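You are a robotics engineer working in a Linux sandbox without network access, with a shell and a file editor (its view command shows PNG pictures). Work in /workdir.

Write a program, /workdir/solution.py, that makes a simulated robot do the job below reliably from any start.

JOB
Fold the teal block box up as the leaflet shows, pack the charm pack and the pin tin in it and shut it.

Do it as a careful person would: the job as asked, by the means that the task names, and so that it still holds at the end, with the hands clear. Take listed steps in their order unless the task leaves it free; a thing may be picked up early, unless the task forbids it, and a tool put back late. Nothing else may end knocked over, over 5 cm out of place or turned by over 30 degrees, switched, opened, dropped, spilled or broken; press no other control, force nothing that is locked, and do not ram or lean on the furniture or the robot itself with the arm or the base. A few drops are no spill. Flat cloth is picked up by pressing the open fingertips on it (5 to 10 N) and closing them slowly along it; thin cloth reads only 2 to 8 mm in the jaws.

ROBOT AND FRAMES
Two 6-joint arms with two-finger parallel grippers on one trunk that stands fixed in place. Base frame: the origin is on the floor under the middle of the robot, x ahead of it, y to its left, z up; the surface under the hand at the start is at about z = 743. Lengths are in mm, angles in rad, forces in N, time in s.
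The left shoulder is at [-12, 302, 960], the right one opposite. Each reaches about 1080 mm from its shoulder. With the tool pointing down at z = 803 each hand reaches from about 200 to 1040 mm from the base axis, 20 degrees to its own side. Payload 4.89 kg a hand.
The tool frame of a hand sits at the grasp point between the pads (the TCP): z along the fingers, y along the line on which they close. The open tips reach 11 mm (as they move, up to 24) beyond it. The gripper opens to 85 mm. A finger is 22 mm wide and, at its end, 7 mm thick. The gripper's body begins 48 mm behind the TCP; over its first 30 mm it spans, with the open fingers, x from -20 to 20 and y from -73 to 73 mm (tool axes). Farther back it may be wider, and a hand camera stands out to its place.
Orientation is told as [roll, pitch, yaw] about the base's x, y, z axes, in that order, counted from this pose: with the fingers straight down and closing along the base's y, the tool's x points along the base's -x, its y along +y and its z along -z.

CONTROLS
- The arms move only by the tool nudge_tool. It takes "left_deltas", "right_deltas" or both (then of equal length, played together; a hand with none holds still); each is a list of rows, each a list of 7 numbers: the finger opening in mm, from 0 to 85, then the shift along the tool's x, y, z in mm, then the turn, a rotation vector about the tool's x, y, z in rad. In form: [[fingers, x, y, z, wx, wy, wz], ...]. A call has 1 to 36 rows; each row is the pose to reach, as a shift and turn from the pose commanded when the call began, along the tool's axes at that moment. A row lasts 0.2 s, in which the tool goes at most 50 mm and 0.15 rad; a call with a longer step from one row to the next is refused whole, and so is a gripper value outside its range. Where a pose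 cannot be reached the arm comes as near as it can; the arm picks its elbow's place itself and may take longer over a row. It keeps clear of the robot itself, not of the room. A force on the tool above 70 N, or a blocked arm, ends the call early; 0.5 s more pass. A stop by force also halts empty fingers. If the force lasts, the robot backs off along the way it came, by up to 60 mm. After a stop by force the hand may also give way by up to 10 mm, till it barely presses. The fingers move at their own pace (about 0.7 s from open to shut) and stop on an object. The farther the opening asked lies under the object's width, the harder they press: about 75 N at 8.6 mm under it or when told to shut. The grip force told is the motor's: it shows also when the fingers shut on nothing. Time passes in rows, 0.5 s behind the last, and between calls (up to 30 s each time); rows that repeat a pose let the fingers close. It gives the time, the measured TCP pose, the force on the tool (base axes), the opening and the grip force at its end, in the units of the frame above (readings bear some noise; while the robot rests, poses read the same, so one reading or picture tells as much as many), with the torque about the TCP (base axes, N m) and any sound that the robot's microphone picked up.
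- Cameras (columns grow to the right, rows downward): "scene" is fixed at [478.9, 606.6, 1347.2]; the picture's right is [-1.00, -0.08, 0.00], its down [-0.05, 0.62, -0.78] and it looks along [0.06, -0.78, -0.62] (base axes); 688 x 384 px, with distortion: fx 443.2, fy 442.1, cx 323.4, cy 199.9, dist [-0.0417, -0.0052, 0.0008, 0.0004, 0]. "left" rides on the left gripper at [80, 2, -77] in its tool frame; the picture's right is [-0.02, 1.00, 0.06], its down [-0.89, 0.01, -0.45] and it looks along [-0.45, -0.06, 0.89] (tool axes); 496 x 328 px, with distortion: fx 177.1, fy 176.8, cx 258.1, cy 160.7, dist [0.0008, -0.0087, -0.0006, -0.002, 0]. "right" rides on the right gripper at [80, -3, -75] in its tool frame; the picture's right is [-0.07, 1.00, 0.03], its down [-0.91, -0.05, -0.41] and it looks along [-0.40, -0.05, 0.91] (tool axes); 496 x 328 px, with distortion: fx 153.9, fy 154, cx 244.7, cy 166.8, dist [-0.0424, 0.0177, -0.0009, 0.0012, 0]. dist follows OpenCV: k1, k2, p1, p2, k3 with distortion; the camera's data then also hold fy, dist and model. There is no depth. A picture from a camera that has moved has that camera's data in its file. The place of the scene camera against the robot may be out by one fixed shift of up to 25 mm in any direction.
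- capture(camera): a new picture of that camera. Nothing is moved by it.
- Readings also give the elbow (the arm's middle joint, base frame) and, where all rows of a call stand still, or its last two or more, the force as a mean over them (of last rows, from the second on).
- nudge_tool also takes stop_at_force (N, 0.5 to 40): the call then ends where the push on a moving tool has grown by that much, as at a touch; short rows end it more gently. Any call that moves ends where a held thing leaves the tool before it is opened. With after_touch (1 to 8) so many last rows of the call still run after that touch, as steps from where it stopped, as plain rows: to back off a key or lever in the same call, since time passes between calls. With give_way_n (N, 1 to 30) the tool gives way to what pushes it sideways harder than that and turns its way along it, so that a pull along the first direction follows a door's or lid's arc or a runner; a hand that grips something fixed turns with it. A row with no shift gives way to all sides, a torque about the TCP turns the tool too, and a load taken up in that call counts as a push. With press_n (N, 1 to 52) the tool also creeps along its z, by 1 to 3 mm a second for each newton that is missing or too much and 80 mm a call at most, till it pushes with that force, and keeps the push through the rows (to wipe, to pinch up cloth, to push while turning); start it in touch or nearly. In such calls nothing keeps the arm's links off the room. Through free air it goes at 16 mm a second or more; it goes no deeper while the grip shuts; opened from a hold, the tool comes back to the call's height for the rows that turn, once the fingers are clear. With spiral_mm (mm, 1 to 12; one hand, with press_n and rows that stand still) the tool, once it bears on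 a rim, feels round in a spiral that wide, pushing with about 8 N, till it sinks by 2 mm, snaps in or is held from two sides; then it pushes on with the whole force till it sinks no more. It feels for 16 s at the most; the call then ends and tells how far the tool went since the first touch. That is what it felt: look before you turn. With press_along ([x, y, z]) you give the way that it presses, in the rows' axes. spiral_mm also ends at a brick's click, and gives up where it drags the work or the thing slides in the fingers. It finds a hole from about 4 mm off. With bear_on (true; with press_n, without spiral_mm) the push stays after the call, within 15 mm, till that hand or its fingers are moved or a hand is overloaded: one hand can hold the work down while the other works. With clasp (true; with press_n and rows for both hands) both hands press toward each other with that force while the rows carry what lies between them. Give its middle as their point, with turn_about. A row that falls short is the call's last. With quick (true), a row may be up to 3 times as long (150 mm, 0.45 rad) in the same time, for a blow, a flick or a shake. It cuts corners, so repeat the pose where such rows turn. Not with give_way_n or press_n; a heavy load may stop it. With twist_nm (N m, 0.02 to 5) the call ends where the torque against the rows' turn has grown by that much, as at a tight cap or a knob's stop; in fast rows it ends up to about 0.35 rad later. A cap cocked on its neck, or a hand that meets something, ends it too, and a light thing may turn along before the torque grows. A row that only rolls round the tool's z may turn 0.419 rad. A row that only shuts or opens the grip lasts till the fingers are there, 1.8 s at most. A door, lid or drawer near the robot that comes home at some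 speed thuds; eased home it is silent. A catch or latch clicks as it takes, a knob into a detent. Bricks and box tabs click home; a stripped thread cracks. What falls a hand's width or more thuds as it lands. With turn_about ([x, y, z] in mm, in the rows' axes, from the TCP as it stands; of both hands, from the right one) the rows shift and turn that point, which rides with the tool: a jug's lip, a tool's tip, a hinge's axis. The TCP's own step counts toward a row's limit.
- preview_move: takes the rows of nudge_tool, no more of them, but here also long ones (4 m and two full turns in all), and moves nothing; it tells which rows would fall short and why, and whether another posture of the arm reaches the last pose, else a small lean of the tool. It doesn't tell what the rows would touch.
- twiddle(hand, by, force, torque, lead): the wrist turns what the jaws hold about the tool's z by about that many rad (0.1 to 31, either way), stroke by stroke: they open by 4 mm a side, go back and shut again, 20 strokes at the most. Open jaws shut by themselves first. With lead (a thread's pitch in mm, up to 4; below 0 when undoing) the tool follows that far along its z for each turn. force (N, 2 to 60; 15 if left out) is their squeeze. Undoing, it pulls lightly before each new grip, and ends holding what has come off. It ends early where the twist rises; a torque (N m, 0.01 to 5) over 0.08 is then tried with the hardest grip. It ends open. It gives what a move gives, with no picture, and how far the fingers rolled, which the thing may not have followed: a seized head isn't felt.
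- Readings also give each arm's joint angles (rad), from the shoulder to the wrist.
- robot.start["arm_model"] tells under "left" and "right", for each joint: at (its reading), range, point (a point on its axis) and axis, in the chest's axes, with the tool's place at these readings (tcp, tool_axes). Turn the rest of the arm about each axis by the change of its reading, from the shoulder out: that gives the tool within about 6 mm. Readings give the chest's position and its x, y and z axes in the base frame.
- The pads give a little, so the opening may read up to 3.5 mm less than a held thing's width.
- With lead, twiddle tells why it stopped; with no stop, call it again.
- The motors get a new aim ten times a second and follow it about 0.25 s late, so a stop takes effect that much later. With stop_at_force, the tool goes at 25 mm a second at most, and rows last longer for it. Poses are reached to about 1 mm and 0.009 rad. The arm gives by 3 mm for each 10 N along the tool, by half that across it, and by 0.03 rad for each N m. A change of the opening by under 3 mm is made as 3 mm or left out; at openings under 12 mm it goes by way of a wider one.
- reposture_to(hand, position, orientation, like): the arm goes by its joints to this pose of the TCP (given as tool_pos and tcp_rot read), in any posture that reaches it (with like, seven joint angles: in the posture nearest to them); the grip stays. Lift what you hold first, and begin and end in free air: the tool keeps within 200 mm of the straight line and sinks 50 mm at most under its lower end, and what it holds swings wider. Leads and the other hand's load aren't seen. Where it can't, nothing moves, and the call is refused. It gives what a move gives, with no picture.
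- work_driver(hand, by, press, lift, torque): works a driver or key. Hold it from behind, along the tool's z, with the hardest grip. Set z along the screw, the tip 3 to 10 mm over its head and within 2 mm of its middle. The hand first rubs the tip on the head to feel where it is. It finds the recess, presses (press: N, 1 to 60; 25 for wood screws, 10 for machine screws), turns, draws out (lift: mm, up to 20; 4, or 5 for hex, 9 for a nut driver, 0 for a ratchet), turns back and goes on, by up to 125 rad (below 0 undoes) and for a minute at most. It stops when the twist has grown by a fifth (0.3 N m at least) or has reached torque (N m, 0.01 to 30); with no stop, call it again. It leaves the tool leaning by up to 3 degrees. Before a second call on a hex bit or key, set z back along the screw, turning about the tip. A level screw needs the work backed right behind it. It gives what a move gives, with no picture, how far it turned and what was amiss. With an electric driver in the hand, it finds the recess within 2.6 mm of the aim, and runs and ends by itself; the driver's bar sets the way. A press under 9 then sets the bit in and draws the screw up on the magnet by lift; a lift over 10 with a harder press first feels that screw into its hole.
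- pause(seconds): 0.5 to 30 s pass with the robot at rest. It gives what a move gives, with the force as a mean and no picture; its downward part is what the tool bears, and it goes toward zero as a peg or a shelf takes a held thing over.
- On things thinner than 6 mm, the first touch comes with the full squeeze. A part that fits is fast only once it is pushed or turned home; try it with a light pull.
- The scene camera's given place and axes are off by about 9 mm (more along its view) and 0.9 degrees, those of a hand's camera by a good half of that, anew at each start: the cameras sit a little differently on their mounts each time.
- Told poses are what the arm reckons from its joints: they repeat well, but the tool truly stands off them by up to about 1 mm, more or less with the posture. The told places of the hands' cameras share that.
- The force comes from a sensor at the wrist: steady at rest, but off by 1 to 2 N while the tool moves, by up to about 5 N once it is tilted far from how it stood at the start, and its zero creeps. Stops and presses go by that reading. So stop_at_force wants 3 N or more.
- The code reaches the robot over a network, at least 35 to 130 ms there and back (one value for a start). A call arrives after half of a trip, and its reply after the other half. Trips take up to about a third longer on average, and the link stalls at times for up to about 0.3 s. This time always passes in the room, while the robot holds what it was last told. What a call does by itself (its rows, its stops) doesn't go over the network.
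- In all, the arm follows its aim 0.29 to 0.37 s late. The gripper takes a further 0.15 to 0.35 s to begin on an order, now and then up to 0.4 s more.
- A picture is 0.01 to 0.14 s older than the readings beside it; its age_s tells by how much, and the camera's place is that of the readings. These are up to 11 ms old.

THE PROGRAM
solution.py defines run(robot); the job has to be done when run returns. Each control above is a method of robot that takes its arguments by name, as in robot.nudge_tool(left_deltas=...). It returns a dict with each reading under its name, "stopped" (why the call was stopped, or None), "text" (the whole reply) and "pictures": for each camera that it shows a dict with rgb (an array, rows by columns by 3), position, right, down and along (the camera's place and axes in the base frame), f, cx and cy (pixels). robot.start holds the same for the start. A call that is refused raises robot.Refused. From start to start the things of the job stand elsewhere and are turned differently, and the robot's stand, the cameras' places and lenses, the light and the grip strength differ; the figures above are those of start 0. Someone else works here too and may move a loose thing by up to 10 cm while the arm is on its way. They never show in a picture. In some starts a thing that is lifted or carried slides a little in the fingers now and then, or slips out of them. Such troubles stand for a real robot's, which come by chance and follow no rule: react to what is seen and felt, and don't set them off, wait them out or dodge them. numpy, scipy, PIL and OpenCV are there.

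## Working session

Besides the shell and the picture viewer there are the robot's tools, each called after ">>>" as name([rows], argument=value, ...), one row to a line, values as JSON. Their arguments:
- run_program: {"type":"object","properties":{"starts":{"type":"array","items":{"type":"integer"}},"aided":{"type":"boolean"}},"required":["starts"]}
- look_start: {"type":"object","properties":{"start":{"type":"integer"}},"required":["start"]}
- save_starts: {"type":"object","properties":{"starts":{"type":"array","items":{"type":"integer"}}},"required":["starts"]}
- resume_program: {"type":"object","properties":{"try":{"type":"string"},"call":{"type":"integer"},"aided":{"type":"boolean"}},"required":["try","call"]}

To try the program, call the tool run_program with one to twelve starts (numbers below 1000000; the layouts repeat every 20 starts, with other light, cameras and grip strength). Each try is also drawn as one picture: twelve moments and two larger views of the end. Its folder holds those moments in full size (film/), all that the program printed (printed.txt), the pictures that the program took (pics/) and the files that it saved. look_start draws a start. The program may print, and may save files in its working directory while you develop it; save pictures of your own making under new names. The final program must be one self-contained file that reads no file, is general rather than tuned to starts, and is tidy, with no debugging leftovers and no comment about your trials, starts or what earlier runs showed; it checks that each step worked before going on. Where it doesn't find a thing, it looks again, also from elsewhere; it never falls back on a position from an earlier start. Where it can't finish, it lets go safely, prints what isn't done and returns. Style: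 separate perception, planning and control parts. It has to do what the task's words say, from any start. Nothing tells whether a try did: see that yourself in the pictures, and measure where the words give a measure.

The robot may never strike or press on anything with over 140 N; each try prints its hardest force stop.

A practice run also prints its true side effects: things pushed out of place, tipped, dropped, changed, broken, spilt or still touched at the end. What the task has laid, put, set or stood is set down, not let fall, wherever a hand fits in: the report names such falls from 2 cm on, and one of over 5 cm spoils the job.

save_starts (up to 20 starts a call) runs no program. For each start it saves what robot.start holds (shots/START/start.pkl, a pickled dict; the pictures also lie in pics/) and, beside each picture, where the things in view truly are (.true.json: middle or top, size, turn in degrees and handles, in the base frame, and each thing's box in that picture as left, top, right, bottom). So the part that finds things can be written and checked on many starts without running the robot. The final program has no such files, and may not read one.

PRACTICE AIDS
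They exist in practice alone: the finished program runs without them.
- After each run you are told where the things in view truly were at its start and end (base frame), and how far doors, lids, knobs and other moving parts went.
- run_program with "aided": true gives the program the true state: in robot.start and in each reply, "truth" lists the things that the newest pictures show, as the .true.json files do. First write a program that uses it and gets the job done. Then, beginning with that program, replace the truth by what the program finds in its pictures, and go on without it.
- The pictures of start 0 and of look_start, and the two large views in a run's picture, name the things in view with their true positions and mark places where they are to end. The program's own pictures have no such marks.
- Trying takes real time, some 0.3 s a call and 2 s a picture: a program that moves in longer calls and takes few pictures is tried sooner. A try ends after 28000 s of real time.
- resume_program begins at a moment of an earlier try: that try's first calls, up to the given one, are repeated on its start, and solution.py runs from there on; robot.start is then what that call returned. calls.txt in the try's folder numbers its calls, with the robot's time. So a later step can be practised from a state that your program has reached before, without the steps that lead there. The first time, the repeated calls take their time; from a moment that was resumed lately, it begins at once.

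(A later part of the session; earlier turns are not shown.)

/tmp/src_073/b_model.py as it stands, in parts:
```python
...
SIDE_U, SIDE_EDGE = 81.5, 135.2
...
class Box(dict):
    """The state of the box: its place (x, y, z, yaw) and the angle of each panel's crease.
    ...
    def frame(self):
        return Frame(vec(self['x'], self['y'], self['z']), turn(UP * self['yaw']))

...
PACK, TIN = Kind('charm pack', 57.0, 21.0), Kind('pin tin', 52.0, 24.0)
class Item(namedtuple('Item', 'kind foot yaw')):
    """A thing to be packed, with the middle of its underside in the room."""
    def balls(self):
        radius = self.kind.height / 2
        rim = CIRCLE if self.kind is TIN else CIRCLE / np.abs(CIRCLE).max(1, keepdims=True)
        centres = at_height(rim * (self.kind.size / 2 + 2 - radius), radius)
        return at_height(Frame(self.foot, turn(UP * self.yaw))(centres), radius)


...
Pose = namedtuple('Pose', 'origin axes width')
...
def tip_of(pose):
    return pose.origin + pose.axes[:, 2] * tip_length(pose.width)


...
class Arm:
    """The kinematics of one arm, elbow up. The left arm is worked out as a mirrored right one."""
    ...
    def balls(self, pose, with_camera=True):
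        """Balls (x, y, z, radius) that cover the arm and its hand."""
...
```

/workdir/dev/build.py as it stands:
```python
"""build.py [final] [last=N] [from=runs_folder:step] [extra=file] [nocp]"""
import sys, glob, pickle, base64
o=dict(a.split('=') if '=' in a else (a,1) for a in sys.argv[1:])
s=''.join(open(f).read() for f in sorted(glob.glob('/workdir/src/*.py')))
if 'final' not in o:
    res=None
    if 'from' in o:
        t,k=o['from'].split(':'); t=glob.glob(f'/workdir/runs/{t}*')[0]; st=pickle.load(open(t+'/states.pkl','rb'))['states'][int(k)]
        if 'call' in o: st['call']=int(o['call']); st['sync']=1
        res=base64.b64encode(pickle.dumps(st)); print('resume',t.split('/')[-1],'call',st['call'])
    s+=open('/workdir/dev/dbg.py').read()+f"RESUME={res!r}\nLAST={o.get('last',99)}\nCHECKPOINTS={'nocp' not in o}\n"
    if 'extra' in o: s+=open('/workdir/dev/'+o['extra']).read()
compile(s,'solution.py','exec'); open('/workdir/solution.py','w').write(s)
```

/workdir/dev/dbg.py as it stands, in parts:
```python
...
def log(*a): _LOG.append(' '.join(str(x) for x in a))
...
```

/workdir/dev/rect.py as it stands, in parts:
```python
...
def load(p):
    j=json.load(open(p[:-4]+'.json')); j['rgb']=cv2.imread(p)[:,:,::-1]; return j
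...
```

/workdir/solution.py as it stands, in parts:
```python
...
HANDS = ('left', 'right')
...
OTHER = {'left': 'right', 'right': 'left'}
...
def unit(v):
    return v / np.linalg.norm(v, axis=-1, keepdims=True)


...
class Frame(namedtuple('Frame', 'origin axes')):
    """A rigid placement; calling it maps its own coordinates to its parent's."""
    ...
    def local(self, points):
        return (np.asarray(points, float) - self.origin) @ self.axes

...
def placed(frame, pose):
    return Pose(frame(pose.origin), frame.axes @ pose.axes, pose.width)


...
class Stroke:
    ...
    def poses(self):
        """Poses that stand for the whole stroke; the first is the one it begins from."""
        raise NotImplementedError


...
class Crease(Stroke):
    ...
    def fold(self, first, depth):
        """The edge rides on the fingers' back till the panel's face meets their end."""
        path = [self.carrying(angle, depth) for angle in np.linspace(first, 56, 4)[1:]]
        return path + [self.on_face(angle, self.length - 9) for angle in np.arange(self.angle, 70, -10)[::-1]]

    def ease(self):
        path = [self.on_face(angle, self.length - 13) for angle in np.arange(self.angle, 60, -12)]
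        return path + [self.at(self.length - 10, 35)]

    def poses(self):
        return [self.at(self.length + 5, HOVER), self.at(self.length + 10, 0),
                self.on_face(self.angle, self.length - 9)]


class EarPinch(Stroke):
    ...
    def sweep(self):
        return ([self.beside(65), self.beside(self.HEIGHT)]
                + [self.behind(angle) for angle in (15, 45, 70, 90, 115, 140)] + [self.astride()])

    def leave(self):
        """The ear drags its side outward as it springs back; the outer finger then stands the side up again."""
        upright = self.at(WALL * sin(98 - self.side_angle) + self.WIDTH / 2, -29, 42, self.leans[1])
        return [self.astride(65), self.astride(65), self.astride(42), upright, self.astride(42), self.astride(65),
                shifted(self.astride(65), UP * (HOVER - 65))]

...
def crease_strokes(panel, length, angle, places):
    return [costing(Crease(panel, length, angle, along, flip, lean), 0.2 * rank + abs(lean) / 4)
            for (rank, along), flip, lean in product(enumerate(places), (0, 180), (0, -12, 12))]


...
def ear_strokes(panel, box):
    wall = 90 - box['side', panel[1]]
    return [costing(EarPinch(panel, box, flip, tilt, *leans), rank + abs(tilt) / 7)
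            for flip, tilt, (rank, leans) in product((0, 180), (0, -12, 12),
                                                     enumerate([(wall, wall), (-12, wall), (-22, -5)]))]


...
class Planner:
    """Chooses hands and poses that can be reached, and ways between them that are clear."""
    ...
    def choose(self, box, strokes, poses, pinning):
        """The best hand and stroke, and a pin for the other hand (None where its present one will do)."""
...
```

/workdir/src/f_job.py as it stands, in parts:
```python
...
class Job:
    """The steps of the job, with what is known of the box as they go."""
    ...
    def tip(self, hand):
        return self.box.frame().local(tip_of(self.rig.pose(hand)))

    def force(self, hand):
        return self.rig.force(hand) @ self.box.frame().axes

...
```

>>> run_program(starts=[600,608,619], aided=true)

```text
start 600: the program ran to its end; ended at 610 s after 422 calls; force stops 2, the hardest at 113 N; side effects: none; picture: runs/077_start600/film.png
truly, at the start (base frame, mm): teal block box middle [526.0, -116.0, 753.0], turned 12.0 degrees; charm pack middle [606.0, -469.0, 762.0], turned 94.0 degrees; teal block box inside top [526.0, -115.0, 755.0], turned 12.0 degrees; pin tin middle [431.0, -453.0, 764.0], turned 31.0 degrees; teal block box left side middle [420.0, -139.0, 753.0], turned to 0.0 degrees (shut 90.0, open 0.0); purple-edged project board middle [527.0, -112.0, 747.0], turned -97.0 degrees; teal block box back wall middle [503.0, -5.0, 753.0], turned to -0.0 degrees (shut 90.0, open 0.0); teal block box left back ear middle [397.0, -29.0, 753.0], turned to 0.0 degrees (shut 90.0, open 0.0); teal block box left front ear middle [444.0, -249.0, 753.0], turned to -0.0 degrees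 (shut 90.0, open 0.0); teal block box front wall middle [550.0, -227.0, 753.0], turned to -0.0 degrees (shut 90.0, open 0.0); teal block box right side middle [632.0, -94.0, 753.0], turned to -0.0 degrees (shut 90.0, open 0.0); teal block box right back ear middle [608.0, 16.0, 753.0], turned to 0.0 degrees (shut 90.0, open 0.0); teal block box lid middle [480.0, 100.0, 753.0], turned to -0.0 degrees (shut 90.0, open 0.0); teal block box left lid wing middle [384.0, 83.0, 753.0], turned to 0.0 degrees (shut 90.0, open 0.0); teal block box wall top middle [556.0, -256.0, 753.0], turned to -0.0 degrees (shut 90.0, open 0.0); teal block box inner wall middle [562.0, -285.0, 753.0], turned to -0.0 degrees (shut 90.0, open 0.0)
truly, at the end (base frame, mm): teal block box wall top middle [568.0, -199.0, 806.0], turned to 93.2 degrees (shut 90.0, open 0.0); teal block box back wall middle [530.0, -32.0, 780.0], turned to 87.8 degrees (shut 90.0, open 0.0); teal block box front wall middle [569.0, -202.0, 780.0], turned to 89.5 degrees (shut 90.0, open 0.0); teal block box inner wall middle [567.0, -195.0, 780.0], turned to 86.0 degrees (shut 90.0, open 0.0); teal block box lid flap middle [566.0, -191.0, 778.0], turned to 85.2 degrees (shut 90.0, open 0.0); teal block box lid middle [548.0, -111.0, 803.0], turned to 94.5 degrees (shut 90.0, open 0.0); teal block box left side middle [471.0, -136.0, 780.0], turned to 91.3 degrees (shut 90.0, open 0.0); teal block box left lid wing middle [475.0, -130.0, 782.0], turned to 95.9 degrees (shut 90.0, open 0.0); teal block box right side middle [629.0, -99.0, 780.0], turned to 89.8 degrees (shut 90.0, open 0.0); purple-edged project board middle [528.0, -113.0, 747.0], turned -97.0 degrees; block box leaflet middle [862.0, -128.0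, 875.0], turned -100.0 degrees
truly, parts that move: teal block box left side turns from 90 (shut) to 0 (open) degrees: 0 at the start, 0 to 162.1 on the way, 91.3 at the end; teal block box back wall turns from 90 (shut) to 0 (open) degrees: -0 at the start, -0.6 to 90.5 on the way, 87.8 at the end; teal block box left back ear turns from 90 (shut) to 0 (open) degrees: 0 at the start, -78.8 to 167.2 on the way, 90 at the end; teal block box left front ear turns from 90 (shut) to 0 (open) degrees: -0 at the start, -78.8 to 168.4 on the way, 89.6 at the end; teal block box front wall turns from 90 (shut) to 0 (open) degrees: -0 at the start, -0 to 90.5 on the way, 89.5 at the end; teal block box right side turns from 90 (shut) to 0 (open) degrees: -0 at the start, -0 to 161.8 on the way, 89.8 at the end; teal block box right back ear turns from 90 (shut) to 0 (open) degrees: 0 at the start, -78.9 to 166.9 on the way, 90 at the end; teal block box lid turns from 90 (shut) to 0 (open) degrees: -0 at the start, -0.8 to 94.6 on the way, 94.5 at the end
step 1 failed: stopped in row 2 (left hand): the force on the tool passed its limit at 70 N (the readings are from 
step 3 failed: stopped in row 13 (right hand): the force on the tool passed its limit at 113 N (the readings are fr
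ALL DONE
t=610 calls=422 real=885

start 608: the program ran to its end; ended at 549 s after 365 calls; force stops 0; side effects: none; picture: runs/077_start608/film.png
truly, at the start (base frame, mm): teal block box middle [666.0, 201.0, 756.0], turned -165.0 degrees; charm pack middle [910.0, -82.0, 764.0], turned 135.0 degrees; teal block box inside top [666.0, 200.0, 757.0], turned -165.0 degrees; pin tin middle [915.0, -184.0, 763.0], turned -139.0 degrees; teal block box inner wall middle [620.0, 368.0, 756.0], turned to 0.0 degrees (shut 90.0, open 0.0); teal block box wall top middle [628.0, 340.0, 756.0], turned to 0.0 degrees (shut 90.0, open 0.0); teal block box front wall middle [636.0, 311.0, 756.0], turned to -0.0 degrees (shut 90.0, open 0.0); teal block box left front ear middle [740.0, 338.0, 756.0], turned to -0.0 degrees (shut 90.0, open 0.0); teal block box right front ear middle [532.0, 282.0, 756.0], turned to -0.0 degrees (shut 90.0, open 0.0); teal block box right lid wing middle [630.0, -41.0, 756.0], turned to 0.0 degrees (shut 90.0, open 0.0); teal block box left side middle [770.0, 230.0, 756.0], turned to -0.0 degrees (shut 90.0, open 0.0); teal block box lid flap middle [751.0, -112.0, 756.0], turned to 0.0 degrees (shut 90.0, open 0.0); teal block box right side middle [561.0, 173.0, 756.0], turned to -0.0 degrees (shut 90.0, open 0.0); teal block box lid middle [724.0, -12.0, 756.0], turned to 0.0 degrees (shut 90.0, open 0.0); teal block box right back ear middle [591.0, 65.0, 756.0], turned to 0.0 degrees (shut 90.0, open 0.0); purple-edged project board middle [697.0, 138.0, 750.0], turned -57.0 degrees
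truly, at the end (base frame, mm): teal block box wall top middle [649.0, 288.0, 809.0], turned to 92.1 degrees (shut 90.0, open 0.0); teal block box right front ear middle [599.0, 274.0, 783.0], turned to 89.6 degrees (shut 90.0, open 0.0); teal block box back wall middle [696.0, 125.0, 783.0], turned to 89.5 degrees (shut 90.0, open 0.0); teal block box front wall middle [648.0, 292.0, 783.0], turned to 89.5 degrees (shut 90.0, open 0.0); teal block box inner wall middle [650.0, 285.0, 783.0], turned to 87.1 degrees (shut 90.0, open 0.0); teal block box lid flap middle [651.0, 281.0, 780.0], turned to 87.3 degrees (shut 90.0, open 0.0); teal block box lid middle [673.0, 203.0, 806.0], turned to 92.8 degrees (shut 90.0, open 0.0); purple-edged project board middle [701.0, 140.0, 750.0], turned -57.0 degrees; teal block box right lid wing middle [601.0, 185.0, 785.0], turned to 96.9 degrees (shut 90.0, open 0.0); teal block box right side middle [594.0, 186.0, 783.0], turned to 89.7 degrees (shut 90.0, open 0.0); teal block box left side middle [751.0, 231.0, 783.0], turned to 89.5 degrees (shut 90.0, open 0.0); block box leaflet middle [962.0, 310.0, 878.0], turned -54.0 degrees
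truly, parts that move: teal block box inner wall turns from 90 (shut) to 0 (open) degrees: 0 at the start, 0 to 105.5 on the way, 87.1 at the end; teal block box wall top turns from 90 (shut) to 0 (open) degrees: 0 at the start, 0 to 93.3 on the way, 92.1 at the end; teal block box front wall turns from 90 (shut) to 0 (open) degrees: -0 at the start, -0 to 90.7 on the way, 89.5 at the end; teal block box left front ear turns from 90 (shut) to 0 (open) degrees: -0 at the start, -78.9 to 166.9 on the way, 89.6 at the end; teal block box right front ear turns from 90 (shut) to 0 (open) degrees: -0 at the start, -78.9 to 168.8 on the way, 89.6 at the end; teal block box right lid wing turns from 90 (shut) to 0 (open) degrees: 0 at the start, 0 to 172 on the way, 96.9 at the end; teal block box left side turns from 90 (shut) to 0 (open) degrees: -0 at the start, -0 to 161.7 on the way, 89.5 at the end; teal block box lid flap turns from 90 (shut) to 0 (open) degrees: 0 at the start, 0 to 108.3 on the way, 87.3 at the end
ALL DONE
t=548 calls=365 real=805

start 619: the program ran to its end; ended at 544 s after 357 calls; force stops 0; side effects: none; picture: runs/077_start619/film.png
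truly, at the start (base frame, mm): teal block box middle [723.0, 76.0, 749.0], turned -3.0 degrees; charm pack middle [799.0, -296.0, 757.0], turned 170.0 degrees; teal block box inside top [724.0, 78.0, 751.0], turned -3.0 degrees; pin tin middle [763.0, -180.0, 760.0], turned 139.0 degrees; teal block box left back ear middle [621.0, 194.0, 749.0], turned to 0.0 degrees (shut 90.0, open 0.0); teal block box left side middle [615.0, 82.0, 749.0], turned to -0.0 degrees (shut 90.0, open 0.0); teal block box left lid wing middle [637.0, 306.0, 749.0], turned to 0.0 degrees (shut 90.0, open 0.0); teal block box back wall middle [729.0, 189.0, 749.0], turned to -0.0 degrees (shut 90.0, open 0.0); purple-edged project board middle [720.0, 81.0, 743.0], turned -84.0 degrees; teal block box left front ear middle [610.0, -31.0, 749.0], turned to -0.0 degrees (shut 90.0, open 0.0); teal block box lid middle [735.0, 297.0, 749.0], turned to 0.0 degrees (shut 90.0, open 0.0); teal block box inner wall middle [715.0, -96.0, 749.0], turned to 0.0 degrees (shut 90.0, open 0.0); teal block box wall top middle [716.0, -67.0, 749.0], turned to -0.0 degrees (shut 90.0, open 0.0); teal block box front wall middle [718.0, -37.0, 749.0], turned to -0.0 degrees (shut 90.0, open 0.0); teal block box right back ear middle [837.0, 183.0, 749.0], turned to 0.0 degrees (shut 90.0, open 0.0); teal block box right side middle [832.0, 71.0, 749.0], turned to -0.0 degrees (shut 90.0, open 0.0)
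truly, at the end (base frame, mm): teal block box wall top middle [678.0, -18.0, 802.0], turned to 90.9 degrees (shut 90.0, open 0.0); teal block box front wall middle [677.0, -22.0, 776.0], turned to 89.5 degrees (shut 90.0, open 0.0); teal block box inner wall middle [679.0, -15.0, 776.0], turned to 88.3 degrees (shut 90.0, open 0.0); teal block box back wall middle [722.0, 146.0, 776.0], turned to 89.0 degrees (shut 90.0, open 0.0); teal block box lid middle [701.0, 68.0, 799.0], turned to 93.3 degrees (shut 90.0, open 0.0); teal block box left lid wing middle [628.0, 85.0, 779.0], turned to 96.9 degrees (shut 90.0, open 0.0); teal block box left side middle [621.0, 84.0, 776.0], turned to 89.6 degrees (shut 90.0, open 0.0); teal block box right side middle [778.0, 41.0, 776.0], turned to 89.9 degrees (shut 90.0, open 0.0); purple-edged project board middle [722.0, 82.0, 743.0], turned -84.0 degrees; block box leaflet middle [1095.0, 14.0, 872.0], turned -85.0 degrees
truly, parts that move: teal block box left back ear turns from 90 (shut) to 0 (open) degrees: 0 at the start, -78.9 to 167.4 on the way, 90.1 at the end; teal block box left side turns from 90 (shut) to 0 (open) degrees: -0 at the start, -0 to 162.1 on the way, 89.6 at the end; teal block box left lid wing turns from 90 (shut) to 0 (open) degrees: 0 at the start, 0 to 172 on the way, 96.9 at the end; teal block box back wall turns from 90 (shut) to 0 (open) degrees: -0 at the start, -0.6 to 90.5 on the way, 89 at the end; teal block box left front ear turns from 90 (shut) to 0 (open) degrees: -0 at the start, -78.9 to 167.3 on the way, 89.6 at the end; teal block box lid turns from 90 (shut) to 0 (open) degrees: 0 at the start, -1.1 to 93.3 on the way, 93.3 at the end; teal block box inner wall turns from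 90 (shut) to 0 (open) degrees: 0 at the start, 0 to 106.4 on the way, 88.3 at the end; teal block box wall top turns from 90 (shut) to 0 (open) degrees: -0 at the start, -0.2 to 91.6 on the way, 90.9 at the end
ALL DONE
t=543 calls=357 real=840
```

```bash
cd /workdir; bash dev/lg.sh 077_start600 0 3 | cut -c1-150 | awk '/^STEP 2/{s=1} /^STEP 3/{s=0} !s' | head -75; sed -n 62,156p src/d_plan.py; sed -n 356,362p src/d_plan.py
```

```text
STEP 0 find the blank call 0
 4 l14 [34 232 156] r14 [-73 -79 155]
 8 l25 [35 232 156] r25 [-73 -80 155]
 12 l14 [-13 342 235] r14 [0 0 103]
 13 r5 [0 0 15]
 14 r17 [0 0 9] lag18.0 FELT
 15 r4 [0 0 109]
 ITEM charm pack None
 ITEM pin tin [-163.6 -320. 0.] err [1.3 -10.9] -31.0
END item err [-0.6 -0.6 -0.4] -0.0 pin [1.3 -10.9]
STEP 1 fold up the left side call 16
 17 l18 [31 0 108] r18 [-146 0 100]
 match 1.00 cpu 0.2
 OBS 20 err [-0.3 -0.3 -0.4] 0.0
 21 l5 [31 0 11]
 22 l4 [31 -1 7] F [-11 9 42]
 23 l4 [31 -1 7] F [-3 0 43]
 24 r5 [-147 1 5]
 25 r9 [-147 0 0] FELT
 26 r1 [-147 0 0] F [-1 1 2]
 27 r3 [-141 0 0] F [-6 -2 7]
 28 r1 [-140 0 0] F [-14 0 9]
 29 r1 [-140 0 0] lag5.0 F [-14 0 10]
 30 r1 [-139 0 0] lag5.5 F [-16 1 10]
 31 r2 [-126 0 33] lag5.6 F [-16 -1 7] ls=40
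 32 r6 [-151 0 2] ls=15
 33 r3 [-146 0 2] F [-8 1 2]
 34 r1 [-145 0 2] F [-11 2 2]
 35 r1 [-145 0 2] F [-14 1 2]
 36 r17 [-48 0 22] lag10.1 F [-19 -1 28] ls=151 lbe=-38 lfe=-38
 37 r4 [-45 0 14] F [-12 -3 38] ls=162 lbe=-79 lfe=-79
 38 r13 [-45 0 17] lag131.2 F [-5 -1 9] ls=160 lbe=-76 lfe=-76 the force on the tool passed its limit at 70 N (the readings
FAILED stopped in the force on the tool passed its limit at 70 N (the readings are from after the stop); the commanded pose is now the measured one
 39 l4 [33 -1 108] lbe=-74 lfe=-73
 40 r4 [-44 -1 108] ls=91 lbe=-40 lfe=-40
 match 0.96 cpu 0.7
 OBS 43 err [-0.9 -0.4 -0.4] -0.1
 44 l3 [30 0 108] r3 [-146 0 100]
 match 0.99 cpu 0.4
 OBS 47 err [-0.4 -0.4 -0.4] -0.0
 48 l5 [30 0 11]
 49 l4 [30 0 7] F [-10 8 42]
 50 l4 [30 0 7] F [-4 3 43]
 51 r6 [-135 0 28]
 52 r3 [-127 1 28]
 53 r1 [-122 0 28]
 54 r2 [-118 0 28]
 55 r14 [-45 0 17] F [-6 -2 12] ls=160 lbe=-73 lfe=-73
 56 r4 [-44 0 15] F [-10 -2 37] ls=162 lbe=-79 lfe=-79
 57 r13 [-146 0 85] lag14.6 ls=94 lbe=-42 lfe=-42
 match 0.96 cpu 0.4
 OBS 60 err [-0.1 -0.2 -0.4] -0.1 lfe -36/-42
END err [-0.1 -0.2 -0.4] -0.1 lfe -36/-42
STEP 3 fold in the left back ear call 87
 88 r4 [-31 -36 103] lag17.7
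 89 l26 [-164 126 108] w49.9/50 g0
 90 r8 [0 -15 106]
 match 0.88 cpu 0.2
 OBS 93 err [2.4 -0.3 -0.4] 0.4
 94 r5 [0 -15 9]
 95 r4 [0 -15 4] lag5.1 F [-10 1 42]
 96 r4 [0 -15 4] F [-2 -1 42]
 97 l13 [-70 87 33] lag33.7 w51.1/50 g0 ls=86 lbe=5 the force on the tool passed its limit at 113 N (the readi
FAILED stopped in the force on the tool passed its limit at 113 N (the readings are from after the stop); the commanded pose is now the measured one
 98 l3 [-70 87 110] w49.9/50 g0
 99 r4 [0 -15 109]
 match 0.96 cpu 0.4
 OBS 102 err [-0.5 -0.7 -0.4] 0.0
 103 l3 [-133 126 98] w49.9/50 g0 r3 [0 -16 106]
 match 0.95 cpu 0.4
 OBS 106 err [-0.1 -0.4 -0.4] 0.1
 107 r5 [0 -15 9]
 108 r4 [1 -15 4] lag5.0 F [-10 0 41]
 109 r4 [1 -15 5] F [-2 2 44]
 110 l11 [-79 54 32] w49.9/50 g0 ls=90 lbe=148
class Crease(Stroke):
    """Shut fingers lift a flat panel's edge by friction, then get under it and fold it over."""

    def __init__(self, panel, length, angle, along, flip, lean):
        self.panel, self.length, self.angle = panel, length, angle
        self.outward = PANELS[panel].outward
        self.sideways = np.abs(np.cross(UP, self.outward))
        self.hinge = PANELS[panel].hinge * (1, 1, 0) + self.sideways * along
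        self.axes = aim(90 * self.sideways[1] + flip, *(lean * self.sideways[:2]))
        self.floor = tip_extent(self.axes, UP)
        self.pins = LID_PINS if PANELS[panel].parent == 'lid' else BOTTOM_PINS
        self.shapes = [{panel: 0.6 * angle}, {panel: min(angle, 172)}]

    def at(self, out, up):
        """The fingers' back is so far out from the crease, and their end so far above the board."""
        return at_tip(self.hinge + self.outward * (out + TIP_THICKNESS) + UP * (self.floor + up), self.axes)

    def on_face(self, angle, radius):
        return self.at(radius * cos(angle) + CARD / 2 * sin(angle),
                       radius * sin(angle) + CARD / 2 * (1 - cos(angle)))

    def lever(self, pin):
        return abs((pin - self.hinge) @ self.sideways)

    def lifting(self, height, angle, depth):
        """The very end of the fingers aims so deep into the panel's edge."""
        radius = self.length - depth
        return self.at(radius * cos(angle), radius * sin(angle) + height - 0.7)

    def carrying(self, angle, depth):
        """The thick part of the fingers aims so deep into the panel's edge."""
        return self.at(self.length * cos(angle) + FINGER_THICKNESS - TIP_THICKNESS - depth,
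                       max(3, self.length * sin(angle) - 13))

    def fold(self, first, depth):
        """The edge rides on the fingers' back till the panel's face meets their end."""
        path = [self.carrying(angle, depth) for angle in np.linspace(first, 56, 4)[1:]]
        return path + [self.on_face(angle, self.length - 9) for angle in np.arange(self.angle, 70, -10)[::-1]]

    def ease(self):
        path = [self.on_face(angle, self.length - 13) for angle in np.arange(self.angle, 60, -12)]
        return path + [self.at(self.length - 10, 35)]

    def poses(self):
        return [self.at(self.length + 5, HOVER), self.at(self.length + 10, 0),
                self.on_face(self.angle, self.length - 9)]


class EarPinch(Stroke):
    """One open finger sweeps an ear round; the fingers then pinch it against its side wall."""

    WIDTH, GAP, RADIUS, HEIGHT, LENGTH = 50.0, 12.0, 38.0, 30.0, 60.0
    pins = BOTTOM_PINS

    def __init__(self, panel, box, flip, tilt, first_lean, last_lean):
        _, self.su, self.sv = panel
        self.flip, self.tilt, self.leans = flip, tilt, (first_lean, last_lean)
        self.side_angle, self.first_angle = box['side', self.su], min(box[panel], 0)
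        self.hinge = vec(self.su * SIDE_U, self.sv * EAR_V, CARD / 2)
        self.inward = vec(-self.su * sin(self.side_angle), 0, cos(self.side_angle))
        self.upward = vec(self.su * cos(self.side_angle), 0, sin(self.side_angle))
        self.shapes = [{panel: 125}]

    def at(self, inward, outward, height, lean, width=WIDTH):
        return at_tip(self.hinge + self.inward * inward + vec(0, self.sv * outward, 0) + self.upward * height,
                      aim(90 * self.sv + self.flip, self.su * lean, self.tilt), width)

    def beside(self, height):
        inward = self.LENGTH * sin(self.first_angle) - 25 * cos(self.side_angle + self.leans[0]) - 10
        return self.at(inward - FINGER_THICKNESS - self.WIDTH / 2, self.RADIUS + 5, height, self.leans[0])

    def behind(self, angle):
        """The inner finger stands behind the ear at this angle."""
        inward = self.RADIUS * sin(angle) - CARD / 2 * cos(angle) - np.interp(angle, (80, 100), (FINGER_THICKNESS, 0))
        outward = self.RADIUS * cos(angle) + CARD / 2 * sin(angle) + TIP_HALF_WIDTH
        return self.at(inward - self.WIDTH / 2, outward, self.HEIGHT, np.interp(angle, (15, 115), self.leans))

    def astride(self, height=HEIGHT):
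        return self.at((self.GAP - CARD) / 2, -29, height, self.leans[1])

    def sweep(self):
        return ([self.beside(65), self.beside(self.HEIGHT)]
                + [self.behind(angle) for angle in (15, 45, 70, 90, 115, 140)] + [self.astride()])

    def leave(self):
        """The ear drags its side outward as it springs back; the outer finger then stands the side up again."""
        upright = self.at(WALL * sin(98 - self.side_angle) + self.WIDTH / 2, -29, 42, self.leans[1])
        return [self.astride(65), self.astride(65), self.astride(42), upright, self.astride(42), self.astride(65),
                shifted(self.astride(65), UP * (HOVER - 65))]

    def poses(self):
        return ([shifted(self.beside(65), UP * (HOVER - 65)), self.beside(self.HEIGHT), self.behind(90),
                 self.astride()] + self.leave()[3::3])


def ear_strokes(panel, box):
    wall = 90 - box['side', panel[1]]
    return [costing(EarPinch(panel, box, flip, tilt, *leans), rank + abs(tilt) / 7)
            for flip, tilt, (rank, leans) in product((0, 180), (0, -12, 12),
                                                     enumerate([(wall, wall), (-12, wall), (-22, -5)]))]
```

```bash
cd /workdir; sed -n 136,215p src/b_model.py; sed -n 366,373p src/d_plan.py; sed -n 387,400p src/d_plan.py; sed -n 457,511p src/d_plan.py; sed -n 70,100p dev/dbg.py | cut -c1-220; grep -n "^ *\(96\|97\|38\) t" runs/077_start600/log.txt | cut -c1-300; ls runs/077_start600/film
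```

```text
TOOL_AT_ZERO = np.diag([-1.0, 1.0, -1.0])
TIP_HALF_WIDTH, TIP_THICKNESS, FINGER_THICKNESS = 11.0, 6.0, 12.5
OPEN = 85.0

Pose = namedtuple('Pose', 'origin axes width')


def tip_length(width):
    """How far the fingertips reach beyond the TCP at this opening."""
    return np.sqrt(57.5 ** 2 - (width / 2 - 5.7) ** 2) - 33


def tip_of(pose):
    return pose.origin + pose.axes[:, 2] * tip_length(pose.width)


def hand_balls(pose, with_camera=True):
    """Balls (x, y, z, radius) that cover a hand."""
    tip, half = tip_length(pose.width), pose.width / 2
    side = [(0, half + 4, tip - 11, 12), (0, half + 6, tip - 27, 13), (0, 0.75 * half + 16, tip - 45, 18),
            (0, 0.4 * half + 32, tip - 62, 19), (0, 0.2 * half + 44, -58, 20), (0, 14, -52, 22),
            (-42, 12, -101, 26)]
    middle = [(0, 0, -90, 40), (0, 0, -125, 40)]
    if with_camera:
        side.append((84, 10, -98, 29))
        middle.append((50, 0, -115, 22))
    balls = np.array(side + [(x, -y, z, r) for x, y, z, r in side] + middle, float)
    return np.c_[Frame(*pose[:2])(balls[:, :3]), balls[:, 3]]


class Arm:
    """The kinematics of one arm, elbow up. The left arm is worked out as a mirrored right one."""

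    REAL_JOINTS = [0, 1, 3, 4, 5, 6]

    def __init__(self, start, hand):
        model = start['arm_model'][hand]
        base, shoulder, elbow, wrist, knee, flange = np.array(model['point'])[self.REAL_JOINTS]
        across, along = unit(shoulder - base), unit(vec(model['axis'][-1]))
        centre = flange + along * ((knee - flange) @ along)
        self.limits = np.array(model['range'])[self.REAL_JOINTS]
        self.mirror = vec(1, -np.sign(base[1]), 1)
        self.base = base + start['chest position']
        self.shoulder_offset, self.forearm_offset, self.wrist_offset = (
            (point - base) @ across for point in (shoulder, wrist, centre))
        self.upper = np.linalg.norm(np.cross(elbow - shoulder, across))
        self.fore = np.linalg.norm(wrist - elbow)
        self.link = np.linalg.norm(centre - knee)
        self.tool = np.linalg.norm(model['tcp'] - centre)

    def solve(self, origin, along):
        """Joint angles 1 to 5, the arm's skeleton, and the tool's x with joint 6 at zero."""
        along = along * self.mirror
        centre = (origin - self.base) * self.mirror - self.tool * along
        q1 = np.arctan2(centre[1], centre[0]) - np.arcsin(min(1, self.wrist_offset / np.hypot(*centre[:2])))
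        ahead, across = vec(np.cos(q1), np.sin(q1), 0), vec(-np.sin(q1), np.cos(q1), 0)
        q5 = np.arccos(along @ across)
        pitch = np.arctan2(-along[2], along @ ahead)
        link = np.sin(pitch) * ahead + np.cos(pitch) * UP
        knee = centre - self.link * link
        span = (knee @ ahead) ** 2 + knee[2] ** 2
        q3 = np.arccos(np.clip((span - self.upper ** 2 - self.fore ** 2) / (2 * self.upper * self.fore), -1, 1))
        q2 = (np.arctan2(knee @ ahead, knee[2])
              - np.arctan2(self.fore * np.sin(q3), self.upper + self.fore * np.cos(q3)))
        elbow = self.upper * (np.sin(q2) * ahead + np.cos(q2) * UP)
        wrist = knee - (self.wrist_offset - self.forearm_offset) * across
        bones = [(self.shoulder_offset * across, elbow + self.shoulder_offset * across, 62),
                 (elbow + (self.shoulder_offset + 20) * across, elbow + self.forearm_offset * across, 62),
                 (elbow + self.forearm_offset * across, wrist, 46),
                 (wrist - 22 * across, knee, 46),
                 (knee - 22 * link, centre, 46),
                 (centre - 28 * along, centre + 85 * along, 44)]
        bones = [(self.base + a * self.mirror, self.base + b * self.mirror, r) for a, b, r in bones]
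        return vec(q1, q2, q3, q2 + q3 + np.pi / 2 - pitch, q5), bones, -link * self.mirror

    def roll(self, pose):
        """How far the last joint is turned from the middle of its range, about the tool's z."""
        zero = self.solve(pose.origin, pose.axes[:, 2])[2]
        return np.arctan2(-zero @ pose.axes[:, 1], zero @ pose.axes[:, 0])



def gap(balls, others):
    """The least distance between two sets of balls."""
    if not len(others):
        return np.inf
    return (cdist(balls[:, :3], others[:, :3]) - balls[:, 3:] - others[:, 3]).min()

class Planner:
    """Chooses hands and poses that can be reached, and ways between them that are clear."""

    ARM_GAP, CARD_GAP, LEVER = 11.0, 4.0, 35.0

    def __init__(self, arms, board):
        self.arms, self.board = arms, board
        self.items = {}
        self.caution = 1.0    # the share that is kept of the margins to the joints' stops and between the arms

    @property
    def arm_gap(self):
        return self.ARM_GAP * self.caution

    def pin_poses(self, hand, frame, spots, start):
        """Ways for a hand to pin the card, as (cost, pose in the frame, balls)."""
        options = []
        for (rank, spot), toward, lean, twist in product(enumerate(spots), range(0, 360, 45), (18, 28, 38),
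                                                         (0, -60, 60)):
            pin = standing_on(vec(spot, CARD), aim(toward + twist, *lean * heading(toward)))
            pose = placed(frame, pin)
            if self.reaches(hand, pose):
                options.append((0.1 * rank + (lean / 25) ** 2 + self.effort(hand, pose, start), pin, pose))
        return options

    def choose(self, box, strokes, poses, pinning):
        """The best hand and stroke, and a pin for the other hand (None where its present one will do)."""
        frame, box = box.frame(), box.changed({'on_lid': strokes[0].pins is LID_PINS})
        card = card_balls(box, *(box.changed(shape) for shape in strokes[0].shapes))
        options = []
        for stroke, hand in product(strokes, HANDS):
            path = [placed(frame, pose) for pose in stroke.poses()]
            if self.follows(hand, path):
                options.append((stroke.cost + max(self.effort(hand, pose, poses[hand]) for pose in path),
                                hand, stroke, path))
        best, pins = Plan(np.inf, None, None, None), {}
        for cost, hand, stroke, path in sorted(options, key=lambda option: option[0]):
            if cost >= best.cost:
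                break
            other = OTHER[hand]
            swept = np.vstack([self.arms[hand].balls(pose) for pose in path])
            waiting = self.arms[hand].balls(path[0])
            if stroke.presses:
                if not self.press_beside(hand, path[-1], frame, stroke.presses):
                    continue
                waiting = np.vstack([waiting, self.arms[hand].balls(path[-1])])
            cost += max(0, -self.room_gap(swept), -gap(swept, self.clutter())) / 4
            spot = frame.local(tip_of(poses[other]))
            if other == pinning and cdist([spot[:2]], stroke.pins).min() < 15:
                balls = self.arms[other].balls(poses[other])
                if gap(balls, swept) > self.arm_gap / 2 and gap(balls, card) > self.CARD_GAP / 2:
                    best = min(best, Plan(cost + (stroke.lever(spot) / self.LEVER) ** 2, hand, stroke, None),
                               key=lambda plan: plan.cost)
            if other not in pins:
                pins[other] = self.pin_poses(other, frame, stroke.pins, poses[other])
            for pin_cost, pin, pose in sorted(((pin_cost + (stroke.lever(tip_of(pin)) / self.LEVER) ** 2, pin, pose)
                                               for pin_cost, pin, pose in pins[other]), key=lambda option: option[0]):
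                if cost + pin_cost >= best.cost:
                    break
                above = shifted(pose, UP * HOVER)
                if (gap(np.vstack([hand_balls(pose), hand_balls(above)]), card) > self.CARD_GAP
                        and gap(self.arms[other].balls(pose), swept) > self.arm_gap
                        and gap(self.arms[other].balls(above), waiting) > self.arm_gap
                        and self.fits(other, pose) and self.fits(other, above)):
                    best = Plan(cost + pin_cost, hand, stroke, pin)
        if best.hand is None:
            raise NoPlan('no hand can reach it')
        return best

    job = spy.job = Job(spy); states = {}
    if st:
        job.box = Box({'on_lid': False, **st['box']}); job.packed = [k for k in (PACK, TIN) if k.name in st.get('packed', ())]; job.planner.board = Frame(*st['board']); job.pinning = st['pinning']; job.rig.mounts = Mount
        for n, f, y in st['items']: k = PACK if n == PACK.name else TIN; job.planner.items[k] = Item(k, f, y)
        if st.get('sync'): job.rig.aims = {h: job.rig.pose(h)._replace(width=job.rig.pose(h).width * (job.rig.pose(h).width > 4)) for h in HANDS}
    done = []; t0 = _time.time()
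    try:
        for i, (name, step) in enumerate(job.steps()):
            if st and i < st['step']: continue
            if i and CHECKPOINTS:
                job.rig.reply = spy.pause(seconds=0.5); states[i] = dict(_dump(job), call=spy.n, step=i)
            if i > LAST: break
            log('STEP', i, name, 'call', spy.n)
            def logged(step=step):
                try: return step()
                except StepFailed as e: log('FAILED', e); print('step', i, 'failed:', str(e)[:100]); raise
            reason = attempt(job, logged); _report(job, 'END item' if i in (0, 12, 13) else 'END')
            if reason: print('GAVE UP', name); break
        else: print('ALL DONE')
    except Exception: print(traceback.format_exc()[-900:])
    finally:
        print('t=%.0f calls=%d real=%.0f' % (job.rig.reply['time_s'], spy.n, _time.time() - t0))
        open('log.txt', 'w').write('\n'.join(_LOG) + '\n'); pickle.dump(dict(states=states, seen=_SEEN, true=_TRUE, start=_dump(job)['start']), open('states.pkl', 'wb'))
_look = Job.look_for
def _lk(self, kind, *a):
    it = _look(self, kind, *a); T = self.rig.robot.T.get(kind.name)
    log('   ITEM', kind.name, *([self.box.frame().local(it.foot), 'err', it.foot[:2] - T['centre'][:2], (it.yaw - T['yaw'] + 45) % 90 - 45] if it and T else [it and it.foot])); return it
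Job.look_for = _lk
32:   38 t54 r13 [-44.9   0.2  16.7] lag131.2 F [-5.1 -1.   8.8] ls=160 lbe=-76 lfe=-76   row 2 (left hand): the force on the tool passed its limit at 70 N (the readings
87:   96 t140 r4 [ -0.2 -15.    4.3] lag2.6 F [-1.9 -0.6 42.3]   
88:   97 t142 l13 [-69.8  87.4  32.8] lag33.7 F [-0.2  0.3  0.5] w51.1/50 g0 ls=86 lbe=5   row 13 (right hand): the force on the tool passed its limit at 113 N (the readi
00_0s.png
01_52s.png
02_84s.png
03_148s.png
04_239s.png
05_317s.png
06_385s.png
07_424s.png
08_496s.png
09_556s.png
10_569s.png
11_610s.png
```

```bash
cd /workdir; sed -n 215,245p src/b_model.py; cat dev/plan_all.sh; cat > /tmp/g1.py <<'E'
import sys,pickle; sys.path.insert(0,'/workdir')
import numpy as np
from solution import *
D=pickle.load(open(sys.argv[1]+'/states.pkl','rb')); step=int(sys.argv[2]); st=D['states'][step]
arms={h:Arm(st['start'],h) for h in HANDS}; P=Planner(arms,Frame(*st['board'])); box=Box({'on_lid':False,**st['box']})
for n,f,y in st['items']: k=PACK if n==PACK.name else TIN; P.items[k]=Item(k,f,y)
aims={h:Pose(*p) for h,p in st['aims'].items()}
if step==3: strokes=ear_strokes(('ear',-1,1),box)
else: strokes=crease_strokes(('side', -1), SIDE_EDGE - SIDE_U, 168, (0, -22, 22, -42, 42, -65, 65))
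c,hand,s,pin=P.choose(box,strokes,aims,st['pinning']); fr=box.frame()
print(hand,{k:v for k,v in vars(s).items() if k in('flip','tilt','leans','side_angle')},tip_of(s.poses()[0]),'pin',tip_of(pin),pin.axes[:,2]*10,pin.axes[:,0]*10)
path=s.sweep()+s.leave() if step==3 else s.fold(16,5)+s.ease()
B=arms[OTHER[hand]].balls(placed(fr,pin))
for p in path:
    A=arms[hand].balls(placed(fr,p)); d=cdist(A[:,:3],B[:,:3])-A[:,3:]-B[:,3]; i,j=np.unravel_index(d.argmin(),d.shape)
    print(tip_of(p),'gap %.1f'%d.min(),i,Frame(*placed(fr,p)[:2]).local(A[i,:3]),A[i,3],j,Frame(*placed(fr,pin)[:2]).local(B[j,:3]),B[j,3],'dir',unit(B[j,:3]-A[i,:3])*10)
E
python3 /tmp/g1.py runs/077_start600 3; python3 /tmp/g1.py runs/077_start600 1 | sed -n '1p;10,18p'
```

```text
    def rolled(self, origin, along, roll):
        """The tool's axes when it points along a direction with the last joint turned by roll."""
        x = turn(along * np.degrees(roll)) @ self.solve(origin, along)[2]
        return np.c_[x, np.cross(along, x), along]

    def reaches(self, pose, margin=1.0):
        """Whether a pose lies well within the joints' ranges, with the elbow still bent."""
        joints = vec(self.solve(pose.origin, pose.axes[:, 2])[0], self.roll(pose))
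        return bool(np.all(joints > self.limits[:, 0] + margin * vec(0.1, 0.1, 0.32, 0.1, 0.1, 0.15))
                    and np.all(joints < self.limits[:, 1] - margin * 0.15))

    def balls(self, pose, with_camera=True):
        """Balls (x, y, z, radius) that cover the arm and its hand."""
        parts = [hand_balls(pose, with_camera)]
        for a, b, radius in self.solve(pose.origin, pose.axes[:, 2])[1]:
            centres = np.linspace(a, b, int(np.linalg.norm(b - a) / (0.8 * radius)) + 2)
            parts.append(np.c_[centres, np.full(len(centres), radius)])
        return np.vstack(parts)


cd /workdir; (python3 dev/t3.py 0 1 2 3 4 5 6 7 8 9 > /tmp/a.txt & python3 dev/t3.py 10 11 12 13 14 15 16 17 18 19 > /tmp/b.txt; wait); cat /tmp/a.txt /tmp/b.txt | awk '{n=split($0,a,"|"); printf "%s %s %s; ", $1, $10, (($0 ~ /FAIL/)?$0:a[n])}'; echo
left {'flip': 0, 'tilt': 0, 'leans': (np.float64(-4.918855087522857), np.float64(-4.918855087522857)), 'side_angle': np.float64(94.91885508752286)} [-164.8  126.1  108.9] pin [  0.  -15.    6.3] [ 0.   3.1 -9.5] [-8.7 -4.8 -1.5]
[-164.8  126.1   73.9] gap 112.3 6 [ -42.   12. -101.] 26.0 52 [  99.    71.3 -242. ] 46.0 dir [ 3.4 -8.6  3.7]
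[-167.8  126.1   39. ] gap 118.4 6 [ -42.   12. -101.] 26.0 4 [  0.  44. -58.] 20.0 dir [ 8.6 -3.3 -3.9]
[-107.9  131.2   33.9] gap 81.1 6 [ -42.   12. -101.] 26.0 4 [  0.  44. -58.] 20.0 dir [ 6.7 -5.9 -4.6]
[-90.6 122.   32.4] gap 65.6 6 [ -42.   12. -101.] 26.0 4 [  0.  44. -58.] 20.0 dir [ 5.9 -6.3 -5.1]
[-81.2 108.5  31.6] gap 51.4 6 [ -42.   12. -101.] 26.0 4 [  0.  44. -58.] 20.0 dir [ 5.5 -6.1 -5.8]
[-72.2  95.6  30.8] gap 38.6 6 [ -42.   12. -101.] 26.0 4 [  0.  44. -58.] 20.0 dir [ 4.9 -5.8 -6.5]
[-68.9  79.4  30.5] gap 27.1 6 [ -42.   12. -101.] 26.0 4 [  0.  44. -58.] 20.0 dir [ 4.7 -4.7 -7.5]
[-78.4  66.   31.3] gap 25.1 6 [ -42.   12. -101.] 26.0 4 [  0.  44. -58.] 20.0 dir [ 5.6 -2.6 -7.8]
[-74.4  54.1  31. ] gap 19.1 6 [ -42.   12. -101.] 26.0 4 [  0.  44. -58.] 20.0 dir [ 5.1 -1.3 -8.5]
[-71.4  54.1  65.9] gap 22.4 2 [  0.   34.8 -23.8] 18.0 4 [  0.  44. -58.] 20.0 dir [ 4.2 -8.9 -1.9]
[-71.4  54.1  65.9] gap 22.4 2 [  0.   34.8 -23.8] 18.0 4 [  0.  44. -58.] 20.0 dir [ 4.2 -8.9 -1.9]
[-73.4  54.1  43. ] gap 19.6 3 [ -0.   42.  -40.8] 19.0 4 [  0.  44. -58.] 20.0 dir [ 3.2 -9.4 -0.8]
[-50.1  54.1  41. ] gap 13.4 6 [ -42.   12. -101.] 26.0 17 [  -0.   -0. -125.] 40.0 dir [ 5.7 -8.1 -1.7]
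[-73.4  54.1  43. ] gap 19.6 3 [ -0.   42.  -40.8] 19.0 4 [  0.  44. -58.] 20.0 dir [ 3.2 -9.4 -0.8]
[-71.4  54.1  65.9] gap 22.4 2 [  0.   34.8 -23.8] 18.0 4 [  0.  44. -58.] 20.0 dir [ 4.2 -8.9 -1.9]
[-71.4  54.1 100.9] gap 30.9 0 [-0.  29.  10.2] 12.0 4 [  0.  44. -58.] 20.0 dir [ 5.3 -8.2 -2.1]
right {} [-146.2    0.   100. ] pin [30.   0.   8.2] [-3.4 -3.2 -8.9] [ 6.7  5.8 -4.6]
[-61.2   0.   37.6] gap 15.8 4 [  0.  44. -58.] 20.0 14 [ -42.  -12. -101.] 26.0 dir [7.7 5.7 3. ]
[-55.3   0.   32.5] gap 12.6 4 [  0.  44. -58.] 20.0 14 [ -42.  -12. -101.] 26.0 dir [7.1 5.8 4. ]
[-50.4   0.   26.5] gap 11.6 4 [  0.  44. -58.] 20.0 14 [ -42.  -12. -101.] 26.0 dir [6.4 5.7 5.2]
[-46.6   0.   19.6] gap 12.8 4 [  0.  44. -58.] 20.0 14 [ -42.  -12. -101.] 26.0 dir [5.6 5.4 6.2]
[-44.1   0.   12.3] gap 16.1 4 [  0.  44. -58.] 20.0 14 [ -42.  -12. -101.] 26.0 dir [4.9 5.1 7.1]
[-48.    0.   11.4] gap 19.1 4 [  0.  44. -58.] 20.0 14 [ -42.  -12. -101.] 26.0 dir [5.3 5.  6.9]
[-50.9   0.   19.4] gap 15.9 4 [  0.  44. -58.] 20.0 14 [ -42.  -12. -101.] 26.0 dir [6.  5.3 5.9]
[-55.5   0.   26.6] gap 15.3 4 [  0.  44. -58.] 20.0 14 [ -42.  -12. -101.] 26.0 dir [6.8 5.5 4.8]
[-61.4   0.   32.7] gap 17.6 4 [  0.  44. -58.] 20.0 14 [ -42.  -12. -101.] 26.0 dir [7.5 5.5 3.7]
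```

```bash
cd /workdir; cat > dev/x1.py <<'E'
_mv=Job.move
def _m(self,hand,poses,step=40.):
    if len(poses)!=9: return _mv(self,hand,poses,step)
    for p in poses:
        _mv(self,hand,[p],step)
        log('      other',self.tip(OTHER[hand]),self.force(OTHER[hand]))
Job.move=_m
ATTEMPTS=1
E
python3 dev/build.py last=3 from=077_start600:3 extra=x1.py; python3 - <<'E'
import pickle
D=pickle.load(open('/workdir/runs/077_start600/states.pkl','rb'))
for n in (20,43,93,102): print(n, D['true'][n]['teal block box']['centre'], D['true'][n]['teal block box'].get('yaw'))
E
cat runs/077_start600/printed.txt | cut -c1-200; grep -l "passed its limit" runs/0[5-7]*/log.txt | while read f; do awk -v f=$f '/^STEP/{s=$2} /^FAILED.*passed its limit/{print f, s, $5,$6,$7, $17}' $f; done
```

```text
resume 077_start600 call 87
20 [526.0, -116.0, 753.0] 12.0
43 [549.0, -109.0, 753.0] 14.0
93 [549.0, -109.0, 753.0] 14.0
102 [549.0, -110.0, 753.0] 14.0
step 1 failed: stopped in row 2 (left hand): the force on the tool passed its limit at 70 N (the readings are from 
step 3 failed: stopped in row 13 (right hand): the force on the tool passed its limit at 113 N (the readings are fr
ALL DONE
t=610 calls=422 real=885
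runs/051_start12/log.txt 7 2 (left hand): 70
runs/061_start307/log.txt 1 2 (left hand): 70
runs/070_start511/log.txt 10 5 (left hand): 70
runs/077_start600/log.txt 1 2 (left hand): 70
runs/077_start600/log.txt 3 13 (right hand): 113
```

>>> resume_program(try="077_start600", call=87, aided=true)

```text
start 600: the program ran to its end; ended at 151 s after 21 calls; force stops 2, the hardest at 75 N; side effects: none; picture: runs/078_start600/film.png
truly, at the start (base frame, mm): teal block box middle [526.0, -116.0, 753.0], turned 12.0 degrees; charm pack middle [606.0, -469.0, 762.0], turned 94.0 degrees; teal block box inside top [526.0, -115.0, 755.0], turned 12.0 degrees; pin tin middle [431.0, -453.0, 764.0], turned 31.0 degrees; teal block box left side middle [420.0, -139.0, 753.0], turned to 0.0 degrees (shut 90.0, open 0.0); purple-edged project board middle [527.0, -112.0, 747.0], turned -97.0 degrees; teal block box back wall middle [503.0, -5.0, 753.0], turned to -0.0 degrees (shut 90.0, open 0.0); teal block box left back ear middle [397.0, -29.0, 753.0], turned to 0.0 degrees (shut 90.0, open 0.0); teal block box left front ear middle [444.0, -249.0, 753.0], turned to -0.0 degrees (shut 90.0, open 0.0); teal block box front wall middle [550.0, -227.0, 753.0], turned to -0.0 degrees (shut 90.0, open 0.0); teal block box right side middle [632.0, -94.0, 753.0], turned to -0.0 degrees (shut 90.0, open 0.0); teal block box right back ear middle [608.0, 16.0, 753.0], turned to 0.0 degrees (shut 90.0, open 0.0); teal block box lid middle [480.0, 100.0, 753.0], turned to -0.0 degrees (shut 90.0, open 0.0); teal block box left lid wing middle [384.0, 83.0, 753.0], turned to 0.0 degrees (shut 90.0, open 0.0); teal block box wall top middle [556.0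, -256.0, 753.0], turned to -0.0 degrees (shut 90.0, open 0.0); teal block box inner wall middle [562.0, -285.0, 753.0], turned to -0.0 degrees (shut 90.0, open 0.0)
truly, at the end (base frame, mm): teal block box middle [549.0, -110.0, 753.0], turned 14.0 degrees; teal block box inside top [548.0, -109.0, 755.0], turned 14.0 degrees; teal block box left back ear middle [443.0, -21.0, 780.0], turned to 4.7 degrees (shut 90.0, open 0.0); teal block box right side middle [629.0, -90.0, 780.0], turned to 87.6 degrees (shut 90.0, open 0.0); teal block box left side middle [468.0, -131.0, 780.0], turned to 86.1 degrees (shut 90.0, open 0.0); purple-edged project board middle [527.0, -112.0, 747.0], turned -97.0 degrees; teal block box back wall middle [521.0, -1.0, 753.0], turned to 0.5 degrees (shut 90.0, open 0.0); teal block box front wall middle [577.0, -220.0, 754.0], turned to 0.9 degrees (shut 90.0, open 0.0); teal block box right front ear middle [673.0, -188.0, 779.0], turned to -39.1 degrees (shut 90.0, open 0.0); teal block box left front ear middle [475.0, -238.0, 778.0], turned to -42.3 degrees (shut 90.0, open 0.0); teal block box wall top middle [584.0, -249.0, 754.0], turned to -0.0 degrees (shut 90.0, open 0.0); teal block box left lid wing middle [399.0, 83.0, 754.0], turned to 0.0 degrees (shut 90.0, open 0.0); teal block box lid middle [494.0, 104.0, 754.0], turned to -0.6 degrees (shut 90.0, open 0.0); teal block box right back ear middle [621.0, 17.0, 779.0], turned to -39.1 degrees (shut 90.0, open 0.0); teal block box inner wall middle [592.0, -278.0, 755.0], turned to -0.0 degrees (shut 90.0, open 0.0); teal block box right lid wing middle [588.0, 132.0, 754.0], turned to 0.0 degrees (shut 90.0, open 0.0)
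truly, parts that move: teal block box left side turns from 90 (shut) to 0 (open) degrees: 0 at the start, 0 to 162.1 on the way, 86.1 at the end; teal block box back wall turns from 90 (shut) to 0 (open) degrees: -0 at the start, -10.2 to 0.5 on the way, 0.5 at the end; teal block box left back ear turns from 90 (shut) to 0 (open) degrees: 0 at the start, -78.8 to 21.9 on the way, 4.7 at the end; teal block box left front ear turns from 90 (shut) to 0 (open) degrees: -0 at the start, -78.8 to -0 on the way, -42.3 at the end; teal block box front wall turns from 90 (shut) to 0 (open) degrees: -0 at the start, -0 to 3.3 on the way, 0.9 at the end; teal block box right side turns from 90 (shut) to 0 (open) degrees: -0 at the start, -0 to 161.8 on the way, 87.6 at the end; teal block box right back ear turns from 90 (shut) to 0 (open) degrees: 0 at the start, -78.9 to 0.4 on the way, -39.1 at the end; teal block box lid turns from 90 (shut) to 0 (open) degrees: -0 at the start, -0.6 to 7.9 on the way, -0.6 at the end
step 3 failed: stopped in row 1 (right hand): the force on the tool passed its limit at 75 N (the readings are from
GAVE UP fold in the left back ear
t=150 calls=108 real=37
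```

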